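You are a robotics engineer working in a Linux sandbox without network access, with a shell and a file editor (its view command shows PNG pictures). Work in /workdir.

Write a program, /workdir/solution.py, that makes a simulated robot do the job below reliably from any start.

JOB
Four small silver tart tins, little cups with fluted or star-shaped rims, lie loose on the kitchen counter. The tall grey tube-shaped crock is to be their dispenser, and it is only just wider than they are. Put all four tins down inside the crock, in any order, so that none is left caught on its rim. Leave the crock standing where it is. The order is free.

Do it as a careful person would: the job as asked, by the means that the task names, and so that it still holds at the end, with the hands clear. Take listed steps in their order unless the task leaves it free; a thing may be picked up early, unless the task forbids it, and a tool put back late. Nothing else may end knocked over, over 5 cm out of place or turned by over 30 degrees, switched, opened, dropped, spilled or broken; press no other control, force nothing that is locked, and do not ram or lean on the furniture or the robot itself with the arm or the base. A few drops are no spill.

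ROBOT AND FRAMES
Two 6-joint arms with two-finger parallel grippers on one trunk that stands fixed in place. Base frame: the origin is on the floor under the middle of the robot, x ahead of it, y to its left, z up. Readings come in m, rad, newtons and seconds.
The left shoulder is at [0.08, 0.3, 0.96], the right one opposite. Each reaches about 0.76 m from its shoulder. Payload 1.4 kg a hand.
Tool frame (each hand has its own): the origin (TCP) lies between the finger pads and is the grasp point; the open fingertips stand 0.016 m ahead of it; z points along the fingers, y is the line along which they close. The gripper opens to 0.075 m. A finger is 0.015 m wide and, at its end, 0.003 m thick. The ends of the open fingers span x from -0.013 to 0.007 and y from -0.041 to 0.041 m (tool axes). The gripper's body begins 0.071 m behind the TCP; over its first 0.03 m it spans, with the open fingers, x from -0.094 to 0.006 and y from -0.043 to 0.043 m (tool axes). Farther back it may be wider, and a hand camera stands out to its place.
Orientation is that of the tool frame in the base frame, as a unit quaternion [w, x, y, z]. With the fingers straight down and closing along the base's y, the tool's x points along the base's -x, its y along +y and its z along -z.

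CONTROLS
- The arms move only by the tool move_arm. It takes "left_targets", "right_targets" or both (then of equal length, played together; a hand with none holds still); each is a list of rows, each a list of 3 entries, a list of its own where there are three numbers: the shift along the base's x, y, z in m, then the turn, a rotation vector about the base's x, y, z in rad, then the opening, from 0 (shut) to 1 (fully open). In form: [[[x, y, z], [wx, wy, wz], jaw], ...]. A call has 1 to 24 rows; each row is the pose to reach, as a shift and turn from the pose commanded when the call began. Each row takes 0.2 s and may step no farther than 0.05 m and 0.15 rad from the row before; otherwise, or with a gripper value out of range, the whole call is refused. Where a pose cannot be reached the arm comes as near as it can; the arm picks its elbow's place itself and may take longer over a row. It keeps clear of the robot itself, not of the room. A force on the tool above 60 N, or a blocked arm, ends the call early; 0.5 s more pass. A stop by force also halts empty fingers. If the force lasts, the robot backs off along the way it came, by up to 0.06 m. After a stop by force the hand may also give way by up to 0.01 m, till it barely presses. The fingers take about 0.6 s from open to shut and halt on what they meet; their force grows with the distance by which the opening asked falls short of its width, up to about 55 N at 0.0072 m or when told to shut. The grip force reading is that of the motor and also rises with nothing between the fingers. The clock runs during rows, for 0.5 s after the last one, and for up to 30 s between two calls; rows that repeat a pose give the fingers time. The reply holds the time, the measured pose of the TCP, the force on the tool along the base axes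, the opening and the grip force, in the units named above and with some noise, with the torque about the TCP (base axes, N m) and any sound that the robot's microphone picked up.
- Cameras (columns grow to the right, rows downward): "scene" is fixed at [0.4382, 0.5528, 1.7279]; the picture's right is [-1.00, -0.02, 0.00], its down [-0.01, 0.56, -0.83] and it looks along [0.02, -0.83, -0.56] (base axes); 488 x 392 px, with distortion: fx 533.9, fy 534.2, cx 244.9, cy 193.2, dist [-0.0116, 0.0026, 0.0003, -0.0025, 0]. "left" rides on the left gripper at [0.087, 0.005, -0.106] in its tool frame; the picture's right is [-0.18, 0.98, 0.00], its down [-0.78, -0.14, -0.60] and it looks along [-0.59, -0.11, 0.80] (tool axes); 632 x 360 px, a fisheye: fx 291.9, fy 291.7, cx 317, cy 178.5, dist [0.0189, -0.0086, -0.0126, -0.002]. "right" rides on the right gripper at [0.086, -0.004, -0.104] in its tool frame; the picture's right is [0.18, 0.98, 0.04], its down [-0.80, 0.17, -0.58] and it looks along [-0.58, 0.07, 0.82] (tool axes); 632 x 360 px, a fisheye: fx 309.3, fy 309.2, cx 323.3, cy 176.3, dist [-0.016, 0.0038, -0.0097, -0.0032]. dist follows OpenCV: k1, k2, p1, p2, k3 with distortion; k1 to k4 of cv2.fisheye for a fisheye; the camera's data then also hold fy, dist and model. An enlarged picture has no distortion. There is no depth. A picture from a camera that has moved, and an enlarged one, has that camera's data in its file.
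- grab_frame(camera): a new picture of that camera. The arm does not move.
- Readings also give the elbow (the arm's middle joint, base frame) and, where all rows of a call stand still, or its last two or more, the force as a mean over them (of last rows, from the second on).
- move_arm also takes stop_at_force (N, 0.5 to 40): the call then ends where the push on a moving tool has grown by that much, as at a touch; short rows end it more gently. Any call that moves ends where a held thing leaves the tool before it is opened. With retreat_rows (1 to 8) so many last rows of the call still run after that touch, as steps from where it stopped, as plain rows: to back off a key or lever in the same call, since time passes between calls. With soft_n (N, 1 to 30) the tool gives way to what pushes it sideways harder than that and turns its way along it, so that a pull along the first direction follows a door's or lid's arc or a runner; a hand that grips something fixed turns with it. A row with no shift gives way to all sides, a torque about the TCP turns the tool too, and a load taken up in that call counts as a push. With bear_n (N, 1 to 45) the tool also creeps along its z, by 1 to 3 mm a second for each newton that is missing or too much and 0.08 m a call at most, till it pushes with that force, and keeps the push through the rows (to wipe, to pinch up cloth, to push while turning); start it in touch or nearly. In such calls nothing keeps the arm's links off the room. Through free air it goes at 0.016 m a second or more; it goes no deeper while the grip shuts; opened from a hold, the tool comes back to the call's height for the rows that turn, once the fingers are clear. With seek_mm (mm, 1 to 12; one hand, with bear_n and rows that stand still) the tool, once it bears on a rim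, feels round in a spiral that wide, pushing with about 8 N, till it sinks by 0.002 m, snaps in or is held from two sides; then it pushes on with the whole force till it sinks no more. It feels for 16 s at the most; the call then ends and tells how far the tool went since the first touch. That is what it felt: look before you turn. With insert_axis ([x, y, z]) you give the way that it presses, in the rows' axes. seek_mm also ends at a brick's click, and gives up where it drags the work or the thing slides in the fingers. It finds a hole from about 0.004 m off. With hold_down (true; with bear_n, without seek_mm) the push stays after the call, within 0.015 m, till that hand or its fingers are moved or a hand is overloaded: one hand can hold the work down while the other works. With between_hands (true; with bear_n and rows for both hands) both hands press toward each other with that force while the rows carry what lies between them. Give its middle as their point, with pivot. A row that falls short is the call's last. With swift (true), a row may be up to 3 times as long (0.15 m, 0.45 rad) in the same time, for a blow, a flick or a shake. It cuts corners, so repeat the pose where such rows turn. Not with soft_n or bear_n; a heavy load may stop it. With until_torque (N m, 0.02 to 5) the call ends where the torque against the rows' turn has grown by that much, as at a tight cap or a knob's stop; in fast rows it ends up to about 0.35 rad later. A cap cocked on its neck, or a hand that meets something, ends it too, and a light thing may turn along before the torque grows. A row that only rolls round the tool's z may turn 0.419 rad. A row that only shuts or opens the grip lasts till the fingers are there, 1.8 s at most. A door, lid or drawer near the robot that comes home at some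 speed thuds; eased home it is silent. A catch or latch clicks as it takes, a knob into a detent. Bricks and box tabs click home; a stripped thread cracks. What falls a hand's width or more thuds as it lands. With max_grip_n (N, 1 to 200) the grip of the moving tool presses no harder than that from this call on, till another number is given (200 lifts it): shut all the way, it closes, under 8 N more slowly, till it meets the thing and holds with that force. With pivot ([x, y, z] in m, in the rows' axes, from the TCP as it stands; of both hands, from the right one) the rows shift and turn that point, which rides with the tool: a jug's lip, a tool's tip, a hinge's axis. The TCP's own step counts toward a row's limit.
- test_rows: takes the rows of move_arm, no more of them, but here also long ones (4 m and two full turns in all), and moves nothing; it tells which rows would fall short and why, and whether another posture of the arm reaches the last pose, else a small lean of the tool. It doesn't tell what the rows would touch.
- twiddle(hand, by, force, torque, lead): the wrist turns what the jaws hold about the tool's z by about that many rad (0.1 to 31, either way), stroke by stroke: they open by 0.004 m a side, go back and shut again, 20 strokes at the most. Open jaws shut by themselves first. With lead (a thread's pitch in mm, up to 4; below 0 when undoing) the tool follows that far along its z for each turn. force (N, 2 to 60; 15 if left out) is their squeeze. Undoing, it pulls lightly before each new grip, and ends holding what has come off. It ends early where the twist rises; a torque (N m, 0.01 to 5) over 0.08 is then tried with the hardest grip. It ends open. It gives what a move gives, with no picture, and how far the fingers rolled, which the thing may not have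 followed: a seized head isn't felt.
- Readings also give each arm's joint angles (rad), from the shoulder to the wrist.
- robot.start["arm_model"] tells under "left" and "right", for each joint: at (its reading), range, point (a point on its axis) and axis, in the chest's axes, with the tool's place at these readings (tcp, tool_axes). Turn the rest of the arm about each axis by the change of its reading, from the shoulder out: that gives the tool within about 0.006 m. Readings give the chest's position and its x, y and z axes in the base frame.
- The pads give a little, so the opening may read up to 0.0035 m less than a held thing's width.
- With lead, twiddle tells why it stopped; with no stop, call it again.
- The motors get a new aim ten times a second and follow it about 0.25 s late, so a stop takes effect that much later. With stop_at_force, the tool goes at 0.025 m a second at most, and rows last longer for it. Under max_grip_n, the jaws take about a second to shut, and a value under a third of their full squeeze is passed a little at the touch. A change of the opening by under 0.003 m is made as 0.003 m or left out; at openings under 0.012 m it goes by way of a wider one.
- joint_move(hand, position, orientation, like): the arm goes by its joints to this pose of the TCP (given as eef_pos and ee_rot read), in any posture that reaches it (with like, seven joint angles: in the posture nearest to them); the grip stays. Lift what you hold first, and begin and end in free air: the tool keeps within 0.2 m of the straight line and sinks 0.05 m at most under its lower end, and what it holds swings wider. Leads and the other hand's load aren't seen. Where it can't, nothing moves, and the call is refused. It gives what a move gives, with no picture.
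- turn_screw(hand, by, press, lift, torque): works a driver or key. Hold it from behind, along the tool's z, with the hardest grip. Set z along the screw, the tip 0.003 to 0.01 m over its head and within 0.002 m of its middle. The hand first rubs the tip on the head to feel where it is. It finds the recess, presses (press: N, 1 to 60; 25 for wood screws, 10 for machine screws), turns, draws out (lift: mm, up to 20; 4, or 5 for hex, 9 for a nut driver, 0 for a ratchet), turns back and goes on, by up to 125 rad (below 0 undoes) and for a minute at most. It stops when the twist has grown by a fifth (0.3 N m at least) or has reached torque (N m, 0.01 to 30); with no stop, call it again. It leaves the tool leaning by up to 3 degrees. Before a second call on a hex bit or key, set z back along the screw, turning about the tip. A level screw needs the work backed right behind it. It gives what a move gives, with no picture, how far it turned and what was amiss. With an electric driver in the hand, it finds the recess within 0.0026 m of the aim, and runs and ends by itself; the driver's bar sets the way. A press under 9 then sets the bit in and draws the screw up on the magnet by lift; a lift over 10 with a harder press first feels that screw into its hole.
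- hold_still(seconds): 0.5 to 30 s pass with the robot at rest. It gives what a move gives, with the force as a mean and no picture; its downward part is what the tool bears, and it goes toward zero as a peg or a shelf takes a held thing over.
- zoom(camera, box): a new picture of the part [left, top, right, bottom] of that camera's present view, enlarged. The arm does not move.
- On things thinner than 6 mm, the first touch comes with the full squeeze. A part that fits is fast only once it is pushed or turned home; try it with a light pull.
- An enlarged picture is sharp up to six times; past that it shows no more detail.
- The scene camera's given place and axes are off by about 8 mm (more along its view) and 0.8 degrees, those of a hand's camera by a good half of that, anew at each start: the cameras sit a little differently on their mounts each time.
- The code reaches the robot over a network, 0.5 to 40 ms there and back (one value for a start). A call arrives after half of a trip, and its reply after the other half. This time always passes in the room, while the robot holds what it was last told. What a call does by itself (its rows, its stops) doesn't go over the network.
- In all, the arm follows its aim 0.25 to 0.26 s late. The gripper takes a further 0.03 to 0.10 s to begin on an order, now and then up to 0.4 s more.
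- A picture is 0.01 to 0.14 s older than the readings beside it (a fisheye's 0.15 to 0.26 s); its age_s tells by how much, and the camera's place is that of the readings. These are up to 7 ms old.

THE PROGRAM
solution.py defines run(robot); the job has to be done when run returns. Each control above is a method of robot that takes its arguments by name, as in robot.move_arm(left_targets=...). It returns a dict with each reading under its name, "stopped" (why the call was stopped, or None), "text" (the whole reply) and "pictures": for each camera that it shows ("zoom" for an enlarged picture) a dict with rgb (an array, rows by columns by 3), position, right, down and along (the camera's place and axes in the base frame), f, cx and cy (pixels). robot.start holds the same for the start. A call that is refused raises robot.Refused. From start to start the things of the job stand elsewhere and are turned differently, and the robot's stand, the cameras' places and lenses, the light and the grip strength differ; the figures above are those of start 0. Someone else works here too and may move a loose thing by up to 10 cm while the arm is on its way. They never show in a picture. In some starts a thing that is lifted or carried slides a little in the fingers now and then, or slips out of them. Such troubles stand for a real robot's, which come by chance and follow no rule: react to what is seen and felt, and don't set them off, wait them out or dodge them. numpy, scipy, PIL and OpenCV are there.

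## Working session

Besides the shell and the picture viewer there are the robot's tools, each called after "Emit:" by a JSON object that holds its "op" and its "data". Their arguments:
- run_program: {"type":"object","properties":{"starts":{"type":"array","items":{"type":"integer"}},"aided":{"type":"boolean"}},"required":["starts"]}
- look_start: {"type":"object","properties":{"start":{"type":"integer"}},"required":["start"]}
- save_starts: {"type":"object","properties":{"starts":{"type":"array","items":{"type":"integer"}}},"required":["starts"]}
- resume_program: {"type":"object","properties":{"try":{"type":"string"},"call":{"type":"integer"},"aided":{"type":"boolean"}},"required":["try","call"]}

Start 0 reads:
time: 0.0
left_eef_pos: [0.3977, 0.3, 0.8854]
left_ee_rot: [0.002, 0.005, 1.0, 0.003]
left_contact_force: [0.6, -0.3, -0.1]
left_ft_torque: [0.02, 0.0, 0.0]
left_opening: 0.075
left_grip_force: 0.1
left_joint angles: [0.005, 0.466, 0.0, 1.627, 1.045, 1.578, -0.005]
left_elbow: [0.198, 0.299, 1.196]
right_eef_pos: [0.1879, -0.6275, 0.8818]
right_ee_rot: [-0.005, 0.002, 1.0, -0.003]
right_contact_force: [0.4, -0.3, 0.0]
right_ft_torque: [0.0, -0.02, 0.0]
right_opening: 0.075
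right_grip_force: 0.0
right_joint angles: [-1.082, 0.431, 0.0, 1.695, 1.016, 1.583, -1.079]
right_elbow: [0.1208, -0.4149, 1.2002]
chest position: [0.0, -0.0001, 0.96]
chest axes: [[1.0, 0.0, 0.0], [0.0, 1.0, 0.0], [0.0, 0.0, 1.0]]
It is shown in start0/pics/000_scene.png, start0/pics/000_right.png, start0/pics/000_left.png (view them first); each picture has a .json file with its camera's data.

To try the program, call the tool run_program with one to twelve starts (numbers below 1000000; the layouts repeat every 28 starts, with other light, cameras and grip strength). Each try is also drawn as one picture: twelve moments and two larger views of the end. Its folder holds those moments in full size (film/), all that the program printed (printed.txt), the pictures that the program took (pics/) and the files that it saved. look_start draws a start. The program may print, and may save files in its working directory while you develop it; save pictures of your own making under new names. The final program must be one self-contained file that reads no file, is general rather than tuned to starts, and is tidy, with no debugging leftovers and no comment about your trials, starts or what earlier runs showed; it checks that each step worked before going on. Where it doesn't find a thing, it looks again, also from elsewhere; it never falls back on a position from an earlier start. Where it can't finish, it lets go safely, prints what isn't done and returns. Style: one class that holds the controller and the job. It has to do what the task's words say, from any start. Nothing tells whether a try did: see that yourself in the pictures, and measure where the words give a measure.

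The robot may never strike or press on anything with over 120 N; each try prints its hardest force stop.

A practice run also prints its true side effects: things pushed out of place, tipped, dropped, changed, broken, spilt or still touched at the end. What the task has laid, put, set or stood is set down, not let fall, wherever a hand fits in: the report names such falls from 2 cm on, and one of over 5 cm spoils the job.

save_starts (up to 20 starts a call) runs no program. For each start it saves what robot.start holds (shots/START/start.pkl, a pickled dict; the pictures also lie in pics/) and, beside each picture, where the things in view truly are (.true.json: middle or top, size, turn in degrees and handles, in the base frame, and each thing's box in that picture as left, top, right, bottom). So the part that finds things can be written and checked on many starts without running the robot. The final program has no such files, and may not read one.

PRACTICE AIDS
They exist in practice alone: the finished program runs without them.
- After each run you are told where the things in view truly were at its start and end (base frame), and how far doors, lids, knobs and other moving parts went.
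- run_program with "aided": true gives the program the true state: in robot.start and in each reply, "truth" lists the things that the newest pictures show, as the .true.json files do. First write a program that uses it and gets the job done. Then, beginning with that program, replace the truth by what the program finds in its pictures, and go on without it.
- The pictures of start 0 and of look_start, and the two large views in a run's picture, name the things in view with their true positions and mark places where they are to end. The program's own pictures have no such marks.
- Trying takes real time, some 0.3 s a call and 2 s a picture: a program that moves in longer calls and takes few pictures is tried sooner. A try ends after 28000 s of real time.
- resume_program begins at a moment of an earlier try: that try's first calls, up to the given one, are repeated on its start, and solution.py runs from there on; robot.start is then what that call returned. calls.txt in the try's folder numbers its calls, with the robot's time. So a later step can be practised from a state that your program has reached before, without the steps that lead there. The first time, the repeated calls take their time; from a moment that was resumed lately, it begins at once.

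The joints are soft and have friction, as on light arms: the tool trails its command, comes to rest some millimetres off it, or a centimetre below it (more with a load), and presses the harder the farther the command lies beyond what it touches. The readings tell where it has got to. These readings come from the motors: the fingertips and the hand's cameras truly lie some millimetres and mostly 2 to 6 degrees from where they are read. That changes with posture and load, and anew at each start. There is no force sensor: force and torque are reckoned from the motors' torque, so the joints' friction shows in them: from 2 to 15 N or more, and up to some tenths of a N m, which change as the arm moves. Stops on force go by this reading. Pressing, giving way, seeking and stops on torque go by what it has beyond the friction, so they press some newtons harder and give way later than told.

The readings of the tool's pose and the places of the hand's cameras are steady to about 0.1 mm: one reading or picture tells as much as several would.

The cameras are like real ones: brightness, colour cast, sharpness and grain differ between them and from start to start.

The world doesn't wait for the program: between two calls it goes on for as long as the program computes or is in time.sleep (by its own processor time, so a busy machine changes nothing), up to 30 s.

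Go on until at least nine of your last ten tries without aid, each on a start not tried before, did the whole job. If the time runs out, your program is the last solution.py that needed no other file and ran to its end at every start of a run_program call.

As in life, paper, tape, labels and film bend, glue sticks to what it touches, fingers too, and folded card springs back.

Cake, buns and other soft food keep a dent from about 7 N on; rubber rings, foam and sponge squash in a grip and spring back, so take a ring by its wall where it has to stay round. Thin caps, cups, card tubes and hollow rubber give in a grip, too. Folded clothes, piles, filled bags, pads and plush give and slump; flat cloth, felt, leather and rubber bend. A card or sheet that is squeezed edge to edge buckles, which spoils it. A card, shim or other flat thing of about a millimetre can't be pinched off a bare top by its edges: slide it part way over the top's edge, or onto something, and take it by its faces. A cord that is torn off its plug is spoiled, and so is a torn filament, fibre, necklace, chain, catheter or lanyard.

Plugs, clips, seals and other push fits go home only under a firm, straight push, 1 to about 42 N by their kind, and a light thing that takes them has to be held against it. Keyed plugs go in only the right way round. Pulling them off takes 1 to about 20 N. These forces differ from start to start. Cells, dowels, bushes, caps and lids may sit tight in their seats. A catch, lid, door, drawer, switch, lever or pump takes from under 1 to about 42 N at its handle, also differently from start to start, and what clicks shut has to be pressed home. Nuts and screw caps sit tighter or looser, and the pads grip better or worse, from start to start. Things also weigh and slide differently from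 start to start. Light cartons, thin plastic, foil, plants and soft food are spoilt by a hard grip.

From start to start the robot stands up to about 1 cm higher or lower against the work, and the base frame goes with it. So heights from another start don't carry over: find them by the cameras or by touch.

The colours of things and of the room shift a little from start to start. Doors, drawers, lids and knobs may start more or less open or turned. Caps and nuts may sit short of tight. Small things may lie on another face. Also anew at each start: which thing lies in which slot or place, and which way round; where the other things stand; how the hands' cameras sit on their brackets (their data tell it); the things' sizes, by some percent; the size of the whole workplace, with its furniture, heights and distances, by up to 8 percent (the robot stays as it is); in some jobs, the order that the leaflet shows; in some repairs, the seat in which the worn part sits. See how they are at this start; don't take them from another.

```bash
cd /workdir; ls -laR . | head -50; for f in start0/pics/*.json; do echo $f; cat $f; echo; done; nproc; free -g; python3 -c "import cv2, scipy, numpy; print(cv2.__version__, scipy.__version__, numpy.__version__)"; pip list 2>/dev/null
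```

```text
.:
total 16
drwxr-xr-x  4 agent agent 4096 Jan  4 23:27 .
drwxr-xr-x 22 root  root  4096 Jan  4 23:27 ..
drwxr-xr-x  2 agent agent 4096 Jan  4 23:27 pics
drwxr-xr-x  3 agent agent 4096 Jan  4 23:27 start0

./pics:
total 8
drwxr-xr-x 2 agent agent 4096 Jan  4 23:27 .
drwxr-xr-x 4 agent agent 4096 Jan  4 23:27 ..

./start0:
total 12
drwxr-xr-x 3 agent agent 4096 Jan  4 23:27 .
drwxr-xr-x 4 agent agent 4096 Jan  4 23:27 ..
drwxr-xr-x 2 agent agent 4096 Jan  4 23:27 pics

./start0/pics:
total 1044
drwxr-xr-x 2 agent agent   4096 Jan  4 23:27 .
drwxr-xr-x 3 agent agent   4096 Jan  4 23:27 ..
-rw-r--r-- 1 agent agent    276 Jan  1  1970 000_left.json
-rw-r--r-- 1 agent agent 383552 Jan  1  1970 000_left.png
-rw-r--r-- 1 agent agent    276 Jan  1  1970 000_right.json
-rw-r--r-- 1 agent agent 315194 Jan  1  1970 000_right.png
-rw-r--r-- 1 agent agent    278 Jan  1  1970 000_scene.json
-rw-r--r-- 1 agent agent 344844 Jan  1  1970 000_scene.png
start0/pics/000_left.json
{"position": [0.3102, 0.3051, 0.9914], "right": [0.1919, 0.9814, 0.0047], "down": [0.7791, -0.1553, 0.6074], "along": [0.5968, -0.1129, -0.7944], "f": 291.9, "cx": 317.0, "cy": 178.5, "fy": 291.7, "dist": [0.0189, -0.0086, -0.0126, -0.002], "model": "fisheye", "age_s": 0.196}
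start0/pics/000_right.json
{"position": [0.1022, -0.6297, 0.9876], "right": [-0.1732, 0.9839, -0.0431], "down": [0.8048, 0.1667, 0.5697], "along": [0.5677, 0.064, -0.8208], "f": 309.3, "cx": 323.3, "cy": 176.3, "fy": 309.2, "dist": [-0.016, 0.0038, -0.0097, -0.0032], "model": "fisheye", "age_s": 0.214}
start0/pics/000_scene.json
{"position": [0.4382, 0.5528, 1.7279], "right": [-0.9998, -0.0222, 0.0], "down": [-0.0124, 0.5593, -0.8289], "along": [0.0184, -0.8287, -0.5594], "f": 533.9, "cx": 244.9, "cy": 193.2, "fy": 534.2, "dist": [-0.0116, 0.0026, 0.0003, -0.0025, 0], "model": "radial", "age_s": 0.045}
2
               total        used        free      shared  buff/cache   available
Mem:               3           0           3           0           0           3
Swap:              0           0           0
4.12.0 1.16.1 2.3.5
```

View /workdir/start0/pics/000_scene.png

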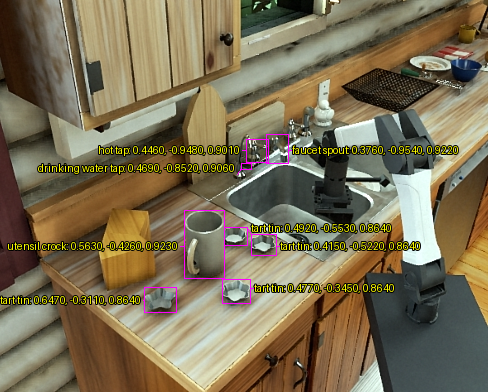

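View /workdir/start0/pics/000_right.png

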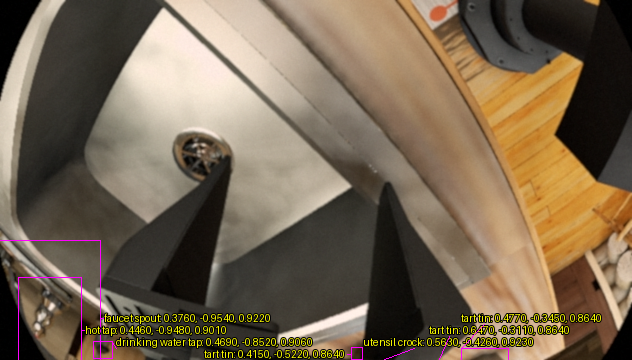

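View /workdir/start0/pics/000_left.png

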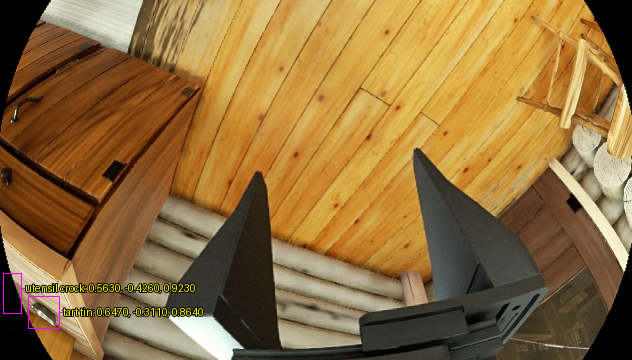

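Emit:
{"op": "save_starts", "data": {"starts": [0,1,2,3,4,5,6,7,8,9,10,11,12,13,14,15,16,17,18,19]}}

```text
shots/0: start.pkl, pics/000_scene.true.json, pics/000_right.true.json, pics/000_left.true.json
shots/1: start.pkl, pics/000_scene.true.json, pics/000_right.true.json, pics/000_left.true.json
shots/2: start.pkl, pics/000_scene.true.json, pics/000_right.true.json, pics/000_left.true.json
shots/3: start.pkl, pics/000_scene.true.json, pics/000_right.true.json, pics/000_left.true.json
shots/4: start.pkl, pics/000_scene.true.json, pics/000_right.true.json, pics/000_left.true.json
shots/5: start.pkl, pics/000_scene.true.json, pics/000_right.true.json, pics/000_left.true.json
shots/6: start.pkl, pics/000_scene.true.json, pics/000_right.true.json, pics/000_left.true.json
shots/7: start.pkl, pics/000_scene.true.json, pics/000_right.true.json, pics/000_left.true.json
shots/8: start.pkl, pics/000_scene.true.json, pics/000_right.true.json, pics/000_left.true.json
shots/9: start.pkl, pics/000_scene.true.json, pics/000_right.true.json, pics/000_left.true.json
shots/10: start.pkl, pics/000_scene.true.json, pics/000_right.true.json, pics/000_left.true.json
shots/11: start.pkl, pics/000_scene.true.json, pics/000_right.true.json, pics/000_left.true.json
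shots/12: start.pkl, pics/000_scene.true.json, pics/000_right.true.json, pics/000_left.true.json
shots/13: start.pkl, pics/000_scene.true.json, pics/000_right.true.json, pics/000_left.true.json
shots/14: start.pkl, pics/000_scene.true.json, pics/000_right.true.json, pics/000_left.true.json
shots/15: start.pkl, pics/000_scene.true.json, pics/000_right.true.json, pics/000_left.true.json
shots/16: start.pkl, pics/000_scene.true.json, pics/000_right.true.json, pics/000_left.true.json
shots/17: start.pkl, pics/000_scene.true.json, pics/000_right.true.json, pics/000_left.true.json
shots/18: start.pkl, pics/000_scene.true.json, pics/000_right.true.json, pics/000_left.true.json
shots/19: start.pkl, pics/000_scene.true.json, pics/000_right.true.json, pics/000_left.true.json
```

```bash
cd /workdir; ls -R shots | head -30; cat shots/0/pics/*scene*.true.json; python3 -c "
import pickle
d=pickle.load(open('shots/0/start.pkl','rb'))
for k,v in d.items():
    if k!='pictures': print(k, v)
for k,v in d['pictures'].items(): print(k, {a:(b if a!='rgb' else b.shape) for a,b in v.items()})
"
```

```text
shots:
0
1
10
11
12
13
14
15
16
17
18
19
2
3
4
5
6
7
8
9

shots/0:
pics
start.pkl

shots/0/pics:
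000_left.json
000_left.png
000_left.true.json
{"time_s": 0.0, "things": [{"name": "tart tin", "centre": [0.415, -0.522, 0.864], "size": [0.067, 0.067, 0.02], "yaw": -24.0, "tilt": 0, "foot_top_z": [0.854, 0.873], "box": [251, 234, 276, 255]}, {"name": "utensil crock", "centre": [0.563, -0.426, 0.923], "size": [0.093, 0.133, 0.139], "yaw": 160.0, "tilt": 0, "foot_top_z": [0.854, 0.993], "box": [184, 210, 224, 278]}, {"name": "tart tin", "centre": [0.492, -0.553, 0.864], "size": [0.067, 0.067, 0.02], "yaw": -46.0, "tilt": 0, "foot_top_z": [0.854, 0.873], "box": [224, 227, 247, 245]}, {"name": "tart tin", "centre": [0.647, -0.311, 0.864], "size": [0.067, 0.067, 0.02], "yaw": -81.0, "tilt": 0, "foot_top_z": [0.854, 0.873], "box": [144, 287, 176, 312]}, {"name": "tart tin", "centre": [0.477, -0.345, 0.864], "size": [0.067, 0.067, 0.02], "yaw": 145.0, "tilt": 0, "foot_top_z": [0.854, 0.873], "box": [222, 279, 250, 303]}, {"name": "drinking water tap", "centre": [0.469, -0.852, 0.906], "handles": [[0.464, -0.847, 0.908]], "moves": "turns", "axis": [0.64, 0.77, 0.0], "pivot": [0.482, -0.862, 0.905], "now": -0.0, "shut_open": [0.0, 50.0], "box": [241, 163, 251, 169]}, {"name": "faucet spout", "centre": [0.376, -0.954, 0.922], "handles": [[0.367, -0.882, 0.961]], "moves": "turns", "axis": [0.0, 0.0, 1.0], "pivot": [0.385, -1.027, 0.872], "now": 0.0, "shut_open": [0.0, 92.0], "box": [266, 134, 288, 163]}, {"name": "hot tap", "centre": [0.446, -0.948, 0.901], "handles": [[0.416, -0.924, 0.934]], "moves": "turns", "axis": [0.0, 0.0, -1.0], "pivot": [0.448, -0.95, 0.872], "now": 0.0, "shut_open": [0.0, 70.0], "box": [246, 139, 268, 162]}]}stopped None
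text time: 0.0
left_eef_pos: [0.3977, 0.3, 0.8854]
left_ee_rot: [0.002, 0.005, 1.0, 0.003]
left_contact_force: [0.6, -0.3, -0.1]
left_ft_torque: [0.02, 0.0, 0.0]
left_opening: 0.075
left_grip_force: 0.1
left_joint angles: [0.005, 0.466, 0.0, 1.627, 1.045, 1.578, -0.005]
left_elbow: [0.198, 0.299, 1.196]
right_eef_pos: [0.1879, -0.6275, 0.8818]
right_ee_rot: [-0.005, 0.002, 1.0, -0.003]
right_contact_force: [0.4, -0.3, 0.0]
right_ft_torque: [0.0, -0.02, 0.0]
right_opening: 0.075
right_grip_force: 0.0
right_joint angles: [-1.082, 0.431, 0.0, 1.695, 1.016, 1.583, -1.079]
right_elbow: [0.1208, -0.4149, 1.2002]
chest position: [0.0, -0.0001, 0.96]
chest axes: [[1.0, 0.0, 0.0], [0.0, 1.0, 0.0], [0.0, 0.0, 1.0]]
time 0.0
left_eef_pos [0.3977, 0.3, 0.8854]
left_ee_rot [0.002, 0.005, 1.0, 0.003]
left_contact_force [0.6, -0.3, -0.1]
left_ft_torque [0.02, 0.0, 0.0]
left_opening 0.075
left_grip_force 0.1
left_joint angles [0.005, 0.466, 0.0, 1.627, 1.045, 1.578, -0.005]
left_elbow [0.198, 0.299, 1.196]
right_eef_pos [0.1879, -0.6275, 0.8818]
right_ee_rot [-0.005, 0.002, 1.0, -0.003]
right_contact_force [0.4, -0.3, 0.0]
right_ft_torque [0.0, -0.02, 0.0]
right_opening 0.075
right_grip_force 0.0
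right_joint angles [-1.082, 0.431, 0.0, 1.695, 1.016, 1.583, -1.079]
right_elbow [0.1208, -0.4149, 1.2002]
chest position [0.0, -0.0001, 0.96]
chest axes [[1.0, 0.0, 0.0], [0.0, 1.0, 0.0], [0.0, 0.0, 1.0]]
arm_model {'left': {'at': [0.00471, 0.46513, 0.0, 1.627, 1.04598, 1.5776, -0.00489], 'range': [[-2.58309, 3.01942], [-1.53589, 2.05949], [0.0, 0.0], [0.03491, 3.05433], [-1.53589, 1.53589], [0.03491, 3.10669], [-2.05949, 2.05949]], 'point': [[0.06, 0.3, -0.0409], [0.08, 0.2999, 0.0], [0.08, 0.2999, 0.0], [0.1984, 0.2993, 0.236], [0.4407, 0.2982, 0.166], [0.4805, 0.298, 0.0921], [0.4411, 0.2984, 0.0567]], 'axis': [[0.0, 0.0, -1.0], [0.0047, 1.0, 0.0], [0.0, 0.0, 0.0], [0.0047, 1.0, 0.0], [0.0047, 1.0, 0.0], [1.0, -0.0047, 0.0034], [-0.0034, -0.0069, 1.0]], 'slides': [False, False, False, False, False, False, False], 'tcp': [0.3976, 0.2998, -0.0745], 'tool_axes': [[-0.9999, 0.0097, -0.0034], [0.0097, 0.9999, 0.0069], [0.0034, 0.0069, -1.0]]}, 'right': {'at': [-1.08193, 0.4311, 0.0, 1.69559, 1.01526, 1.58266, -1.07914], 'range': [[-2.58309, 3.01942], [-1.53589, 2.05949], [0.0, 0.0], [0.03491, 3.05433], [-1.53589, 1.53589], [0.03491, 3.10669], [-2.05949, 2.05949]], 'point': [[0.06, -0.3, -0.0409], [0.0694, -0.3176, 0.0], [0.0694, -0.3176, 0.0], [0.1212, -0.415, 0.2399], [0.2338, -0.6267, 0.1616], [0.2523, -0.6616, 0.0876], [0.2334, -0.6269, 0.0523]], 'axis': [[0.0, 0.0, 1.0], [0.8829, 0.4696, 0.0], [0.0, 0.0, 0.0], [0.8829, 0.4696, 0.0], [0.8829, 0.4696, 0.0], [-0.4696, 0.8829, 0.0003], [-0.0107, -0.0053, -0.9999]], 'slides': [False, False, False, False, False, False, False], 'tcp': [0.188, -0.6275, -0.0783], 'tool_axes': [[-0.9999, 0.0028, 0.0106], [0.0028, 1.0, -0.0054], [-0.0107, -0.0053, -0.9999]]}}
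scene {'position': array([0.4382, 0.5528, 1.7279]), 'right': array([-0.9998, -0.0222,  0.    ]), 'down': array([-0.0124,  0.5593, -0.8289]), 'along': array([ 0.0184, -0.8287, -0.5594]), 'f': 533.9, 'cx': 244.9, 'cy': 193.2, 'fy': 534.2, 'dist': array([-0.0116,  0.0026,  0.0003, -0.0025,  0.    ]), 'model': 'radial', 'age_s': 0.045, 'rgb': (392, 488, 3)}
right {'position': array([ 0.1022, -0.6297,  0.9876]), 'right': array([-0.1732,  0.9839, -0.0431]), 'down': array([0.8048, 0.1667, 0.5697]), 'along': array([ 0.5677,  0.064 , -0.8208]), 'f': 309.3, 'cx': 323.3, 'cy': 176.3, 'fy': 309.2, 'dist': array([-0.016 ,  0.0038, -0.0097, -0.0032]), 'model': 'fisheye', 'age_s': 0.214, 'rgb': (360, 632, 3)}
left {'position': array([0.3102, 0.3051, 0.9914]), 'right': array([0.1919, 0.9814, 0.0047]), 'down': array([ 0.7791, -0.1553,  0.6074]), 'along': array([ 0.5968, -0.1129, -0.7944]), 'f': 291.9, 'cx': 317.0, 'cy': 178.5, 'fy': 291.7, 'dist': array([ 0.0189, -0.0086, -0.0126, -0.002 ]), 'model': 'fisheye', 'age_s': 0.196, 'rgb': (360, 632, 3)}
```

Emit:
{"op": "save_starts", "data": {"starts": [20,21,22,23,24,25,26,27,28,29,30,31,32,33,34,35,36,37,38,39]}}

```text
shots/20: start.pkl, pics/000_scene.true.json, pics/000_right.true.json, pics/000_left.true.json
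shots/21: start.pkl, pics/000_scene.true.json, pics/000_right.true.json, pics/000_left.true.json
shots/22: start.pkl, pics/000_scene.true.json, pics/000_right.true.json, pics/000_left.true.json
shots/23: start.pkl, pics/000_scene.true.json, pics/000_right.true.json, pics/000_left.true.json
shots/24: start.pkl, pics/000_scene.true.json, pics/000_right.true.json, pics/000_left.true.json
shots/25: start.pkl, pics/000_scene.true.json, pics/000_right.true.json, pics/000_left.true.json
shots/26: start.pkl, pics/000_scene.true.json, pics/000_right.true.json, pics/000_left.true.json
shots/27: start.pkl, pics/000_scene.true.json, pics/000_right.true.json, pics/000_left.true.json
shots/28: start.pkl, pics/000_scene.true.json, pics/000_right.true.json, pics/000_left.true.json
shots/29: start.pkl, pics/000_scene.true.json, pics/000_right.true.json, pics/000_left.true.json
shots/30: start.pkl, pics/000_scene.true.json, pics/000_right.true.json, pics/000_left.true.json
shots/31: start.pkl, pics/000_scene.true.json, pics/000_right.true.json, pics/000_left.true.json
shots/32: start.pkl, pics/000_scene.true.json, pics/000_right.true.json, pics/000_left.true.json
shots/33: start.pkl, pics/000_scene.true.json, pics/000_right.true.json, pics/000_left.true.json
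shots/34: start.pkl, pics/000_scene.true.json, pics/000_right.true.json, pics/000_left.true.json
shots/35: start.pkl, pics/000_scene.true.json, pics/000_right.true.json, pics/000_left.true.json
shots/36: start.pkl, pics/000_scene.true.json, pics/000_right.true.json, pics/000_left.true.json
shots/37: start.pkl, pics/000_scene.true.json, pics/000_right.true.json, pics/000_left.true.json
shots/38: start.pkl, pics/000_scene.true.json, pics/000_right.true.json, pics/000_left.true.json
shots/39: start.pkl, pics/000_scene.true.json, pics/000_right.true.json, pics/000_left.true.json
```

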